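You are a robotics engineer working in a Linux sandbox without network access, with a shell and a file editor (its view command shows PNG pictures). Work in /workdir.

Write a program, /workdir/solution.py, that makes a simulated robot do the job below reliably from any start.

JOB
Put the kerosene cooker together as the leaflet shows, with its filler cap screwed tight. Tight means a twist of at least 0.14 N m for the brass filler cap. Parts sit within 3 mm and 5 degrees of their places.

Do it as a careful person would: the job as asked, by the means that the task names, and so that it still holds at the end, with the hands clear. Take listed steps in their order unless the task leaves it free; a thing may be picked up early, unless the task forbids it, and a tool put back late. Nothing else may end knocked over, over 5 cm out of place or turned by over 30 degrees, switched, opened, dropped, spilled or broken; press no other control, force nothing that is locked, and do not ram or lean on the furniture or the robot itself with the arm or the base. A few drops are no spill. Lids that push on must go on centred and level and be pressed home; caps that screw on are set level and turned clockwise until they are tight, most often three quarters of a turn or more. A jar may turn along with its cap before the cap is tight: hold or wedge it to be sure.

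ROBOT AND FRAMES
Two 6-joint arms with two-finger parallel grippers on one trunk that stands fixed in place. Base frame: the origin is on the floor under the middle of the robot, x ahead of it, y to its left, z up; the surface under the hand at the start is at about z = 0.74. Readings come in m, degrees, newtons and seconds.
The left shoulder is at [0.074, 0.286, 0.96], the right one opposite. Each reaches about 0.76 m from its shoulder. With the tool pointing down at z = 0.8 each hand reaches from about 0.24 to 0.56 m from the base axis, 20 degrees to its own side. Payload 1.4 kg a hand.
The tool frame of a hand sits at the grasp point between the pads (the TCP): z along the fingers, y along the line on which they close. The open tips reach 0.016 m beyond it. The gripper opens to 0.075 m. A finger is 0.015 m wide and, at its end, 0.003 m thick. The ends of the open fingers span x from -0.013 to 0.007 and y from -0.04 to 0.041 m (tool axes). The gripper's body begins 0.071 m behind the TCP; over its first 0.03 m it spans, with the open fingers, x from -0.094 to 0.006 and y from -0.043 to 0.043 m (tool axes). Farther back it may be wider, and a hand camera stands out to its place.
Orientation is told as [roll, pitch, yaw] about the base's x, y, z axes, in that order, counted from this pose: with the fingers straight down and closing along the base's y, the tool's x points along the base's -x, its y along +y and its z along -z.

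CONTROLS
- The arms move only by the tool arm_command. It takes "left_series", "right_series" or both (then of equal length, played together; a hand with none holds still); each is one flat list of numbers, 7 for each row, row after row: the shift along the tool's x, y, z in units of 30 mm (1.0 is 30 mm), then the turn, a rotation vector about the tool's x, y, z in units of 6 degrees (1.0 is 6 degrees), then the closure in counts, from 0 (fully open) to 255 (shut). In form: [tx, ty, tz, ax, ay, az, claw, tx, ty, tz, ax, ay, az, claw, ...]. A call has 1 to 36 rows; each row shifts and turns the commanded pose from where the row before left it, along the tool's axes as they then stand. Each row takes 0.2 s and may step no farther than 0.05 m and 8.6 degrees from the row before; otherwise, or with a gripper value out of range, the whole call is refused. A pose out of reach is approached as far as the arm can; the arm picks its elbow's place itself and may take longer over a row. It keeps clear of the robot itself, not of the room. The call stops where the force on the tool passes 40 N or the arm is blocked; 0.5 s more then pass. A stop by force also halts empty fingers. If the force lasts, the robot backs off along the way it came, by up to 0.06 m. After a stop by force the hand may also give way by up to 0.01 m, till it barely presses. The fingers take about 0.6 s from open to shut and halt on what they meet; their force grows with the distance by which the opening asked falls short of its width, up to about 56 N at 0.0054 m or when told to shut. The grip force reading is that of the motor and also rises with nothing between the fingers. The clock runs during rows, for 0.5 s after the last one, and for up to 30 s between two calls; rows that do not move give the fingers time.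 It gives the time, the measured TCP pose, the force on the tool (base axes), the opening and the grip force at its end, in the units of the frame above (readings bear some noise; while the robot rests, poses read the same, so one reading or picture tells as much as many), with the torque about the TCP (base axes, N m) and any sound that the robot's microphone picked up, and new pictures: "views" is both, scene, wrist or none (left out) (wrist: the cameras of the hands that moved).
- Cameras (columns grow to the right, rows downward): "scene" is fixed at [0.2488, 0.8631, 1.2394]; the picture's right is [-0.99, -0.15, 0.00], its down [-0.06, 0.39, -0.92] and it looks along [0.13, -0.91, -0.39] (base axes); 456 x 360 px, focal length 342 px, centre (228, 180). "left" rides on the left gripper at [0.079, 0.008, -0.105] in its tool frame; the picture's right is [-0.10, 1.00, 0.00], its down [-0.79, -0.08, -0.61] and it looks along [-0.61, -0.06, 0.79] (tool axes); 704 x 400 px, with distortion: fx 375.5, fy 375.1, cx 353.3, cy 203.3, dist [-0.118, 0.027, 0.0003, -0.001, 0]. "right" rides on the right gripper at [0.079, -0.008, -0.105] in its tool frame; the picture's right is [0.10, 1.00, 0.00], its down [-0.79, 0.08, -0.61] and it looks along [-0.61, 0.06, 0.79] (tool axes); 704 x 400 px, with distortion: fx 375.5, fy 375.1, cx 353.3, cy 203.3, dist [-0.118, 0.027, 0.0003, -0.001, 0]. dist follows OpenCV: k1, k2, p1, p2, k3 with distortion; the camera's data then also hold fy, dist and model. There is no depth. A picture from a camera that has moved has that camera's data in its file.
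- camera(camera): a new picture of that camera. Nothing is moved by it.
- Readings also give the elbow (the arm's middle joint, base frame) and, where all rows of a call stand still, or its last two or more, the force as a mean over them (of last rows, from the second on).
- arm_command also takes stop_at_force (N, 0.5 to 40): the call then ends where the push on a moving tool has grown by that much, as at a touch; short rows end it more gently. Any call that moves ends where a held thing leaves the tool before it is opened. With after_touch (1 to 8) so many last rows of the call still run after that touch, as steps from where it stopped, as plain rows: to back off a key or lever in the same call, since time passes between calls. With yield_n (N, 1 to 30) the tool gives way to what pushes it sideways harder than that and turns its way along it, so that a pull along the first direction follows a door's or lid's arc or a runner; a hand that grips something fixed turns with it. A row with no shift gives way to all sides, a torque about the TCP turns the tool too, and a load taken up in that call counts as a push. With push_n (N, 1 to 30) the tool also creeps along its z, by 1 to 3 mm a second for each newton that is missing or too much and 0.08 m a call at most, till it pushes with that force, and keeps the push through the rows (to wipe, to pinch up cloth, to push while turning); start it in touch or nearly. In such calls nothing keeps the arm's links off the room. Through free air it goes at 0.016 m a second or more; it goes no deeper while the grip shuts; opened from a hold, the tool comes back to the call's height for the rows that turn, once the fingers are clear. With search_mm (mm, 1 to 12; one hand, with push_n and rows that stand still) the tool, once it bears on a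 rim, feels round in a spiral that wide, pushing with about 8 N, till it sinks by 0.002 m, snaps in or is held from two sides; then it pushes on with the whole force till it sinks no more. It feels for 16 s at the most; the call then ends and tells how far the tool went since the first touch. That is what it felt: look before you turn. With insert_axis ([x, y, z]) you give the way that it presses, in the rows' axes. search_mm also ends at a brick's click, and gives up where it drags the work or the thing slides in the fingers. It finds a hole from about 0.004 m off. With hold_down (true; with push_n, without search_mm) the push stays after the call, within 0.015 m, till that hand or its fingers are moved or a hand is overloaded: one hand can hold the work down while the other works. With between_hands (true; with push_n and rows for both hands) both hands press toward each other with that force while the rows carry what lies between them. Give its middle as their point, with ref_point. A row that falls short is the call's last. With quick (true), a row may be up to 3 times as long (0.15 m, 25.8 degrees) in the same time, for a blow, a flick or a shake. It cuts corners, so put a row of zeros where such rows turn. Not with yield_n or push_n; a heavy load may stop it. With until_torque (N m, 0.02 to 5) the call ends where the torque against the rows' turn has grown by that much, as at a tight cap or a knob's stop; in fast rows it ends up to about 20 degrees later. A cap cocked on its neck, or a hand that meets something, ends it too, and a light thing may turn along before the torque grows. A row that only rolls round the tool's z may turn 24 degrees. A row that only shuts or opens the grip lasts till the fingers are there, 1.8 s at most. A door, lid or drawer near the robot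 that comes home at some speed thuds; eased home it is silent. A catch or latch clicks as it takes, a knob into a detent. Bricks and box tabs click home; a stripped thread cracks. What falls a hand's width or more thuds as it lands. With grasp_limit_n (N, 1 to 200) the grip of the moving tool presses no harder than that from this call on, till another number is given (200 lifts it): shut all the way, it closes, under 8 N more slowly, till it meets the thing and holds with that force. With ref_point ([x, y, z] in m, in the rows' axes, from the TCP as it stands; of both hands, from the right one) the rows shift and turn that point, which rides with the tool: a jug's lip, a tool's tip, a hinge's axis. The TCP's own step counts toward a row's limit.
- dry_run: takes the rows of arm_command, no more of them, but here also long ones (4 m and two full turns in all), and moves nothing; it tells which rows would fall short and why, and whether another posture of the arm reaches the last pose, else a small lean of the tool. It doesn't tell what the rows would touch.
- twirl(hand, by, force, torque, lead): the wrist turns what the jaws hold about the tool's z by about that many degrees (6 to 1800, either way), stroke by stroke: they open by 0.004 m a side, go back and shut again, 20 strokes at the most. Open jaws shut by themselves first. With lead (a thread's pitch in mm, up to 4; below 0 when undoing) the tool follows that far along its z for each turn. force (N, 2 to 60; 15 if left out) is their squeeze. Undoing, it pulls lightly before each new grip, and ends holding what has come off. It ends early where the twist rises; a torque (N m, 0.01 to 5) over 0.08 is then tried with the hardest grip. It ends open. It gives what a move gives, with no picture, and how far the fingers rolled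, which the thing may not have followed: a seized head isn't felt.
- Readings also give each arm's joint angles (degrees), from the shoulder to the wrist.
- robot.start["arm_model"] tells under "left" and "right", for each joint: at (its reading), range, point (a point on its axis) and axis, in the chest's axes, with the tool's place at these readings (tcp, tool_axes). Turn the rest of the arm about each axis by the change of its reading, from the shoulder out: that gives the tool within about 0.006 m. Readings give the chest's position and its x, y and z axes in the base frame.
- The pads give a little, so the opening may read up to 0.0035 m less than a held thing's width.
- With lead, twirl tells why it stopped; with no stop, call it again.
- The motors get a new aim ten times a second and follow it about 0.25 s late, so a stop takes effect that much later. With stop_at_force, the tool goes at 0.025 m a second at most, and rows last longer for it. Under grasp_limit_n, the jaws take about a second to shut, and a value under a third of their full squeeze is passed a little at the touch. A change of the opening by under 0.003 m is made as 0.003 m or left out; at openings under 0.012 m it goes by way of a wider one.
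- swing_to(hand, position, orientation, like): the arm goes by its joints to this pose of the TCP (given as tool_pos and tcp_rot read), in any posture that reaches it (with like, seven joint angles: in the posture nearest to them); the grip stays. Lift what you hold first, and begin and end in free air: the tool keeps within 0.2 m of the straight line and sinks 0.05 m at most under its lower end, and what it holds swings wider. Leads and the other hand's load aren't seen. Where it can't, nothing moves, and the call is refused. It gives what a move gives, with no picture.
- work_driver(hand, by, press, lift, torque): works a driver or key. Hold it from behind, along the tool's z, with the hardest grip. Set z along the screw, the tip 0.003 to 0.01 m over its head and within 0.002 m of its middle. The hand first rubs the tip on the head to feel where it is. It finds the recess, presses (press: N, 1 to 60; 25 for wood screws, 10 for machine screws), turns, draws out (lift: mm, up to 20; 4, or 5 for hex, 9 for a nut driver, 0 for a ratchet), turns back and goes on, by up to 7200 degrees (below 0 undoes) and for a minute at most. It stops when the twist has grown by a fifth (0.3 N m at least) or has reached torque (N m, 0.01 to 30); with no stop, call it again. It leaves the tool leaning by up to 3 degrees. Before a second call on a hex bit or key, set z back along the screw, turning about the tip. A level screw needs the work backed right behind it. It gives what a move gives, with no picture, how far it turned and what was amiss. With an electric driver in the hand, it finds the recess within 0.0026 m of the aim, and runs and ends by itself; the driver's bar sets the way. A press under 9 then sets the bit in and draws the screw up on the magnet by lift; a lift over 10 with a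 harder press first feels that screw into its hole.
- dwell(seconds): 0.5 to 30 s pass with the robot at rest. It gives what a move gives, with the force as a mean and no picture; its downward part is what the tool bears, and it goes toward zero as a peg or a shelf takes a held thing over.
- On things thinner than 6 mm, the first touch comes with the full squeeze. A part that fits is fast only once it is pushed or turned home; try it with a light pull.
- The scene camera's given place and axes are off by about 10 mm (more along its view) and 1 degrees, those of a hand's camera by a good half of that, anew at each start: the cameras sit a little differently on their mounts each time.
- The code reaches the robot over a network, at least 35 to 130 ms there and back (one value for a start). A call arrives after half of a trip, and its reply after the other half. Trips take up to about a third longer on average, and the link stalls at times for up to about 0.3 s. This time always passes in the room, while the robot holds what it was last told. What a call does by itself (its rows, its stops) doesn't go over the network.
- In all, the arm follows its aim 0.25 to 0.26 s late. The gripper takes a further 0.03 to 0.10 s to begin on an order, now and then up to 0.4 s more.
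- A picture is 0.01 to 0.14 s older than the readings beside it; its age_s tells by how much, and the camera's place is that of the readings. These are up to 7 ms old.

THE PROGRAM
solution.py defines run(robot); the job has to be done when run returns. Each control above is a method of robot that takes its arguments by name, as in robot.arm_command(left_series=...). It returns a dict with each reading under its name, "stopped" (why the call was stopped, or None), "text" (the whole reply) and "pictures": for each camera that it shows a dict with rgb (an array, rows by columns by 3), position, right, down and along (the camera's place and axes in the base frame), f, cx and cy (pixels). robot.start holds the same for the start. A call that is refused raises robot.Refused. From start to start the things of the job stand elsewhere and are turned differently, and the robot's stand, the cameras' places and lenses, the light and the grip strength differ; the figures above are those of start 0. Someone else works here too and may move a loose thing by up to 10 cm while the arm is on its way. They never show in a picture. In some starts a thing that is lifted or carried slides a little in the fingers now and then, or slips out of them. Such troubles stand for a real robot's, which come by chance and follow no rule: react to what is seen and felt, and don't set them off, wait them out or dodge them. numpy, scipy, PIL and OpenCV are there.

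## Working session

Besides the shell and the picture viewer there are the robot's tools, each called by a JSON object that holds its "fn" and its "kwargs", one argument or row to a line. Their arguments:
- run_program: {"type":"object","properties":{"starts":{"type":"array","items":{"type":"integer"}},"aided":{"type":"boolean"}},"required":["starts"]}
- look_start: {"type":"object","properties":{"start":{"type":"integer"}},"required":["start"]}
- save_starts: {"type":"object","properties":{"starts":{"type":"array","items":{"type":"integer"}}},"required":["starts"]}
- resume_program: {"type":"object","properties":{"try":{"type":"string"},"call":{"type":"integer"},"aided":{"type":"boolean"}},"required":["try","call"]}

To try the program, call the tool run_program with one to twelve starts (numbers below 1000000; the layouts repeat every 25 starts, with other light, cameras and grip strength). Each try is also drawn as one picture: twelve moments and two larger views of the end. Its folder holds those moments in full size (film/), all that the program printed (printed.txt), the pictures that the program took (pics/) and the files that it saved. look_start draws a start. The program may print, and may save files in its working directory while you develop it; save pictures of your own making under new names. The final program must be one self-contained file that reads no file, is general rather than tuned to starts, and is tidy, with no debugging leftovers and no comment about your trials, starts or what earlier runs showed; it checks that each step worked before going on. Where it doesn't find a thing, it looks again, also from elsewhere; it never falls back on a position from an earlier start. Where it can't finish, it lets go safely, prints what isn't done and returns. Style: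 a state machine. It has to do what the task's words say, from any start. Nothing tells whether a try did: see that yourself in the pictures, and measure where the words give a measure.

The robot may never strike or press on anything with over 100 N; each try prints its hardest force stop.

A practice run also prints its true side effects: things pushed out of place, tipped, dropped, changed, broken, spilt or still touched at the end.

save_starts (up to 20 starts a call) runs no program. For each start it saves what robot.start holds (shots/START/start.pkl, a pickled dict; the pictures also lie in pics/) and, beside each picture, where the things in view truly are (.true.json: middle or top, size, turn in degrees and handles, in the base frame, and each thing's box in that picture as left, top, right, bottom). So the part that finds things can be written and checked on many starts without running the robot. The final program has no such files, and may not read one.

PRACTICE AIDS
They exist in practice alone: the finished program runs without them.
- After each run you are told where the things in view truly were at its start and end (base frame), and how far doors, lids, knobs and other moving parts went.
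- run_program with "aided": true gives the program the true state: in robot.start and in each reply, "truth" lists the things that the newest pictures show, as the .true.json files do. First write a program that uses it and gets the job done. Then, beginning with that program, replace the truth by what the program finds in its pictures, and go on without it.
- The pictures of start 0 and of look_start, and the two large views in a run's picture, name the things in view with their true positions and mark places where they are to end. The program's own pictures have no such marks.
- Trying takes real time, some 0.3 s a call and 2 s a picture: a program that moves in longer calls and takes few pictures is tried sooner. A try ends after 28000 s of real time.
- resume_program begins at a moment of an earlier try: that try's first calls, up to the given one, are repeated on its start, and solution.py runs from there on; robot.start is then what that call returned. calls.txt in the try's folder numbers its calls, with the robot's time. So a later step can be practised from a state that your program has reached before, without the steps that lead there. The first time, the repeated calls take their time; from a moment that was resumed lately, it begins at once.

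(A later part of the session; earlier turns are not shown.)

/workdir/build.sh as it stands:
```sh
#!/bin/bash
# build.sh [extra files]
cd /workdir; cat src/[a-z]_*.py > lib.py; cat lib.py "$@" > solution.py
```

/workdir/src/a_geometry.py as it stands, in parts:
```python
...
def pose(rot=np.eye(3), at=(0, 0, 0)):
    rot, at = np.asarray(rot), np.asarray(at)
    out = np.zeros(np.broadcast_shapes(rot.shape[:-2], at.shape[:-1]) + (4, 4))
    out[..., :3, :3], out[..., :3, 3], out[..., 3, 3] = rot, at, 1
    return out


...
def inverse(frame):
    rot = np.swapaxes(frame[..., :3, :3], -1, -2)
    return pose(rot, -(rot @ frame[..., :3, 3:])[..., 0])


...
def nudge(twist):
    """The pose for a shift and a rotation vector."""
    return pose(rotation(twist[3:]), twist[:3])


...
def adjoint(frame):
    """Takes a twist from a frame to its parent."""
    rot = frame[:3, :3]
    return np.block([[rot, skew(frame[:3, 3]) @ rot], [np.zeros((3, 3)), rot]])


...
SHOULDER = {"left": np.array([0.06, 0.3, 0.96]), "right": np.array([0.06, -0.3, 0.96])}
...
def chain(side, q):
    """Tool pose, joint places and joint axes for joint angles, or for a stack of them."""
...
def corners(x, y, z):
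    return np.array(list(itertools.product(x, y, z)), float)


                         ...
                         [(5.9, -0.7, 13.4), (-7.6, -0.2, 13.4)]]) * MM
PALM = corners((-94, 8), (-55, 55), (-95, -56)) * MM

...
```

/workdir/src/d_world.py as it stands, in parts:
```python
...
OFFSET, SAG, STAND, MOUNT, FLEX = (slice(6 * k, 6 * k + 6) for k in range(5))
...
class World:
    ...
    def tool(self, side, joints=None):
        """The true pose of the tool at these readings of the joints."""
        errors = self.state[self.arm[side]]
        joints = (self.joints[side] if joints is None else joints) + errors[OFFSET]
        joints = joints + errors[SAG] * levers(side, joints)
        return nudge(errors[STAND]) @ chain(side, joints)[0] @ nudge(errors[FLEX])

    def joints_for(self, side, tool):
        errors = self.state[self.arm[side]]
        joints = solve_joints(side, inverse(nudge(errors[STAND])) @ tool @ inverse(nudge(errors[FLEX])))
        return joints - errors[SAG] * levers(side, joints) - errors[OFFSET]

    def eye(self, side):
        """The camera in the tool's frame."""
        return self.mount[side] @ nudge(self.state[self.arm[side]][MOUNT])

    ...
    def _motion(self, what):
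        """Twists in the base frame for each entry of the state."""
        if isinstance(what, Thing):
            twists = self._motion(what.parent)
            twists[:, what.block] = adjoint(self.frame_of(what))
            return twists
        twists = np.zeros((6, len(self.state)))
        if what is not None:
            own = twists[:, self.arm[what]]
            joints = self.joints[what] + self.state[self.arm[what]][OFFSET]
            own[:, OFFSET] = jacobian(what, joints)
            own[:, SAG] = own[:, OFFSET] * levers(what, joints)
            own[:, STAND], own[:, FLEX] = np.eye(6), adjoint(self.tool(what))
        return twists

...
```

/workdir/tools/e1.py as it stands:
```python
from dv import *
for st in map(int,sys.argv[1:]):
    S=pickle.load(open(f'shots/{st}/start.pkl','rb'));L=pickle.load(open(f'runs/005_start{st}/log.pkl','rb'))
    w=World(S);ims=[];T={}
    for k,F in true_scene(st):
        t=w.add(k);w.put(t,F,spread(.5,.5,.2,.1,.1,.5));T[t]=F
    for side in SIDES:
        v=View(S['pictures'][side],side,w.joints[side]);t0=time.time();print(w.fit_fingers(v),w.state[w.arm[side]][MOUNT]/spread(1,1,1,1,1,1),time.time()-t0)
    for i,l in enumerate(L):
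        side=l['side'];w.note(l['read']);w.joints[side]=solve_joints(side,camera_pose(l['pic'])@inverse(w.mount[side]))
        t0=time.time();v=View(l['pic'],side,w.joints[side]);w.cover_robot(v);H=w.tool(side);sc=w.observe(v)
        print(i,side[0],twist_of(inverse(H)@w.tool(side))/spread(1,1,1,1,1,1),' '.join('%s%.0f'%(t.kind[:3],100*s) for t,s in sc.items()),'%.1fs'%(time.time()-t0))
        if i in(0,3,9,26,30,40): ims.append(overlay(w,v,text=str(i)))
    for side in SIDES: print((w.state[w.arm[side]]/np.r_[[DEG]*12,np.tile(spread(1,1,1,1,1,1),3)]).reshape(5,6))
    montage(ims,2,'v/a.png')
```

View /workdir/v/a.png

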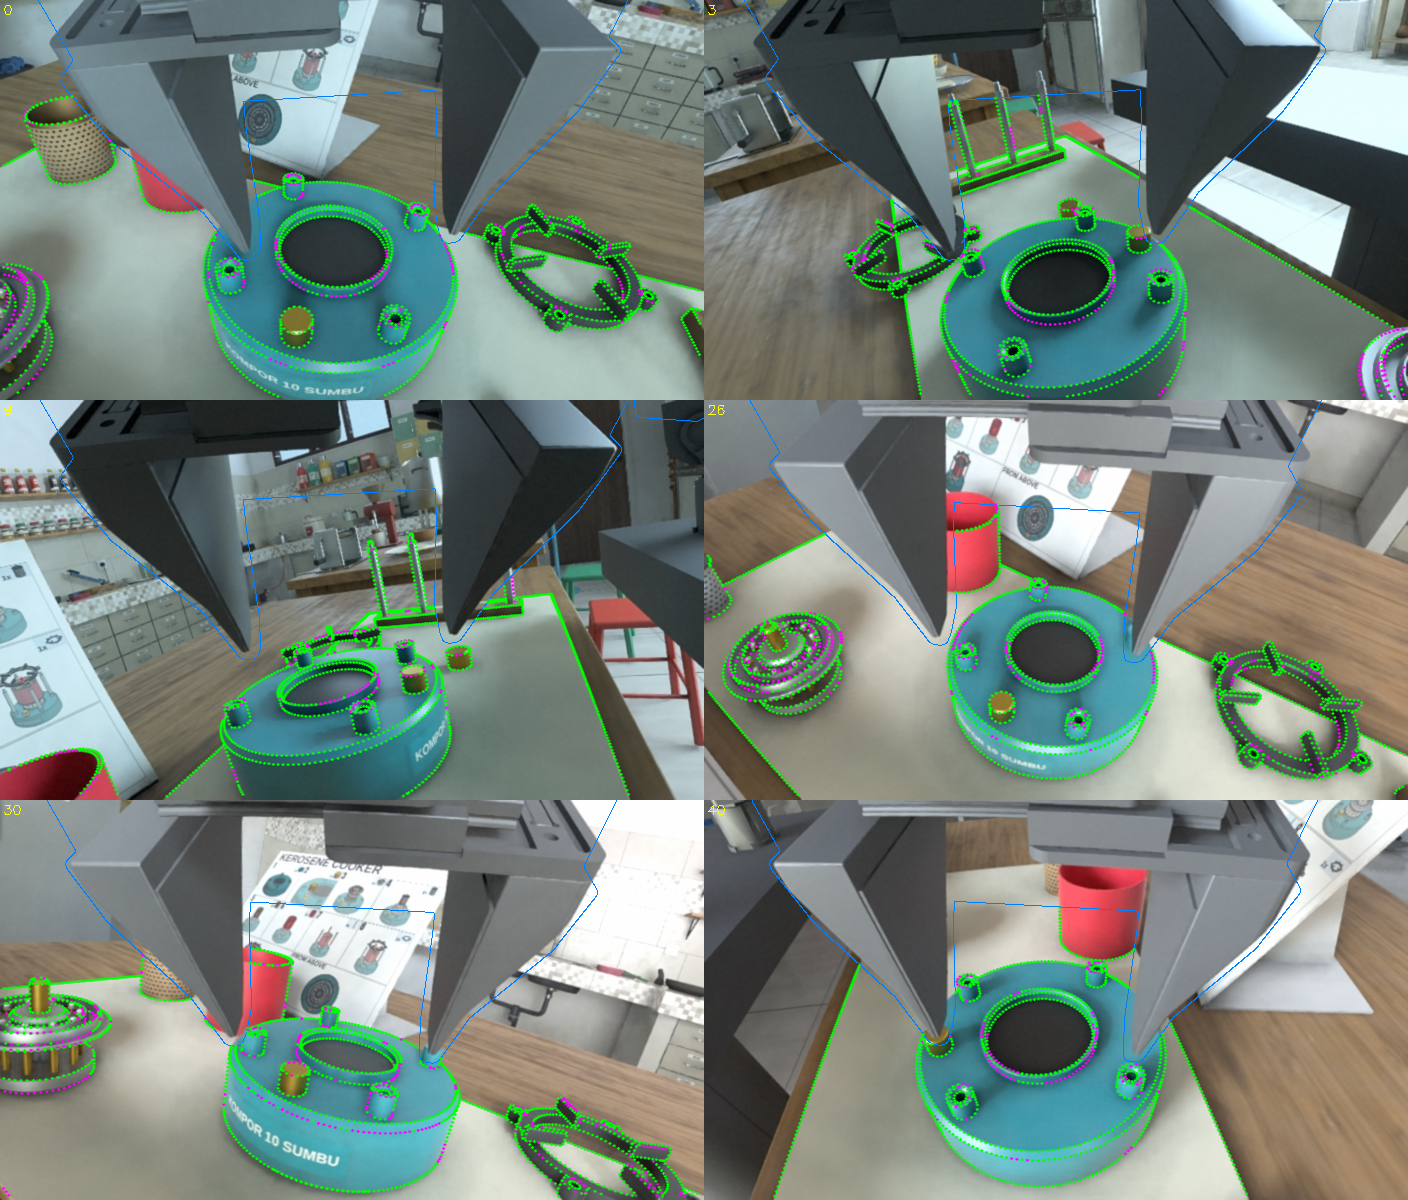

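```bash
cd /workdir; export OMP_NUM_THREADS=1; python3 - <<'E'
import re
p='src/d_world.py';s=open(p).read()
s=s.replace("""        return nudge(errors[STAND]) @ chain(side, joints)[0] @ nudge(errors[FLEX])
""","""        return self._stand(side) @ chain(side, joints)[0] @ nudge(errors[FLEX])

    def _stand(self, side):
        shoulder = pose(at=SHOULDER[side])
        return shoulder @ nudge(self.state[self.arm[side]][STAND]) @ inverse(shoulder)
""")
s=s.replace("inverse(nudge(errors[STAND])) @ tool","inverse(self._stand(side)) @ tool")
s=s.replace("own[:, STAND], own[:, FLEX] = np.eye(6), adjoint(self.tool(what))","own[:, STAND], own[:, FLEX] = adjoint(pose(at=SHOULDER[what])), adjoint(self.tool(what))")
open(p,'w').write(s)
p='src/a_geometry.py';s=open(p).read()
s=s.replace("corners((-94, 8), (-55, 55), (-95, -56))","corners((-94, 7), (-55, 55), (-95, -62))")
open(p,'w').write(s)
E
./build.sh; sed -i 's/if i in(0,3,9,26,30,40)/if i in(16,17,8,12)/; s/^        print(i,side\[0\].*/        d=twist_of(inverse(H)@w.tool(side))\/spread(1,1,1,1,1,1);D.append(d)\n        if i<52 and (max(sc.values())<.4 or abs(d[:3]).max()>2): print(i,side[0],d,max(sc.values()))/; s/ims=\[\];T/ims=[];D=[];T/' tools/e1.py; echo "    print('rms',np.sqrt((np.array(D[5:26]+D[31:52])**2).mean(0)))" >> tools/e1.py; python3 tools/e1.py 5 7 0
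```

```text
True [ 1.75 -4.71 -2.51  0.08 -0.02 -0.11] 0.5158634185791016
True [10.73 -2.7  -4.24 -0.27  0.36 -0.21] 0.5179054737091064
0 l [-4.33  4.14 -1.57 -1.07 -0.21  1.67] 0.7293294
26 r [-1.27 -1.93 -4.22  1.58 -0.52 -2.96] 0.7195473
[[-0.18 -0.65  0.61  1.75 -0.16  1.31]
 [ 0.    1.47 -0.24  5.52  3.34  0.04]
 [ 9.19 -0.26 -1.44  0.09 -0.57 -0.01]
 [ 1.89 -5.58 -2.44  0.16 -0.14 -0.17]
 [ 0.02  0.05  0.03 -0.    0.   -0.01]]
[[-0.09 -0.88  0.92 -1.07  0.3  -2.84]
 [ 0.    1.34  0.22  4.32  8.01 -0.07]
 [-2.    2.62 -0.01 -0.02 -0.34 -0.  ]
 [12.09 -2.92 -4.83 -0.54  0.05  0.15]
 [-0.21 -0.11 -0.08 -0.02 -0.01  0.06]]
rms [0.68 0.6  0.43 0.08 0.08 0.12]
True [ 3.57 -6.3  10.82  0.11  0.51  0.26] 0.6014368534088135
True [ 0.07  4.11  7.25 -0.26 -0.01 -0.03] 0.5679008960723877
0 l [ 1.85 -6.33 -8.42  2.64 -3.64 -0.9 ] 0.7154006
26 r [-3.65 -1.3  -5.79  2.58 -0.12 -0.  ] 0.73199743
28 r [-2.04  1.82 -0.56 -0.1  -0.2  -0.08] 0.68855387
[[ -0.64  -0.54   1.14  -3.34  -2.69  -0.78]
 [  0.     1.35  -0.72   3.38   3.47   0.  ]
 [-10.25  -1.98   1.79  -0.04  -0.73  -0.03]
 [  3.08  -6.84  10.89   0.07   0.71   0.41]
 [ -0.03   0.08   0.04  -0.01  -0.01  -0.01]]
[[ 0.26 -0.38  0.61 -1.41  1.11  1.13]
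 [ 0.    1.06 -0.65  4.04  2.44 -0.05]
 [-4.28  0.27  0.18 -0.22 -0.53  0.01]
 [ 0.63  4.06  7.29 -0.41 -0.17 -0.23]
 [-0.03 -0.79  0.21  0.02 -0.02  0.03]]
rms [0.58 0.52 0.39 0.08 0.06 0.11]
True [-0.61  2.35  0.45 -0.3   0.08 -0.04] 0.61069655418396
True [-7.24  2.5  -2.64 -0.24  0.07  0.12] 0.554485559463501
0 l [ 11.97 -11.67  -7.45   4.32  -2.82  -0.5 ] 0.8350333
1 l [-1.93  0.48 -3.5  -0.41 -0.51  0.38] 0.62281996
17 l [0. 0. 0. 0. 0. 0.] 0.16068964
26 r [ 1.33 -5.36 -1.6   2.02  1.06 -0.85] 0.717148
[[  0.08   0.26  -0.61  -4.41  -0.14   0.42]
 [  0.     1.06   0.95   2.63   3.37  -0.03]
 [-21.2   -0.26   2.2    0.53  -0.86   0.  ]
 [ -0.36   1.54   0.75  -0.57   0.05  -0.16]
 [  0.04  -0.02   0.06   0.01   0.01   0.02]]
[[ 0.49  0.08  0.09  1.95  1.36 -0.83]
 [ 0.    1.33  1.78  6.35  6.26  0.05]
 [ 9.18  1.78 -2.01 -0.03 -1.06  0.02]
 [-6.57  2.14 -3.25 -0.4  -0.22  0.52]
 [-0.2  -0.92 -0.17  0.02 -0.04  0.14]]
rms [0.74 0.79 0.51 0.12 0.1  0.13]
```

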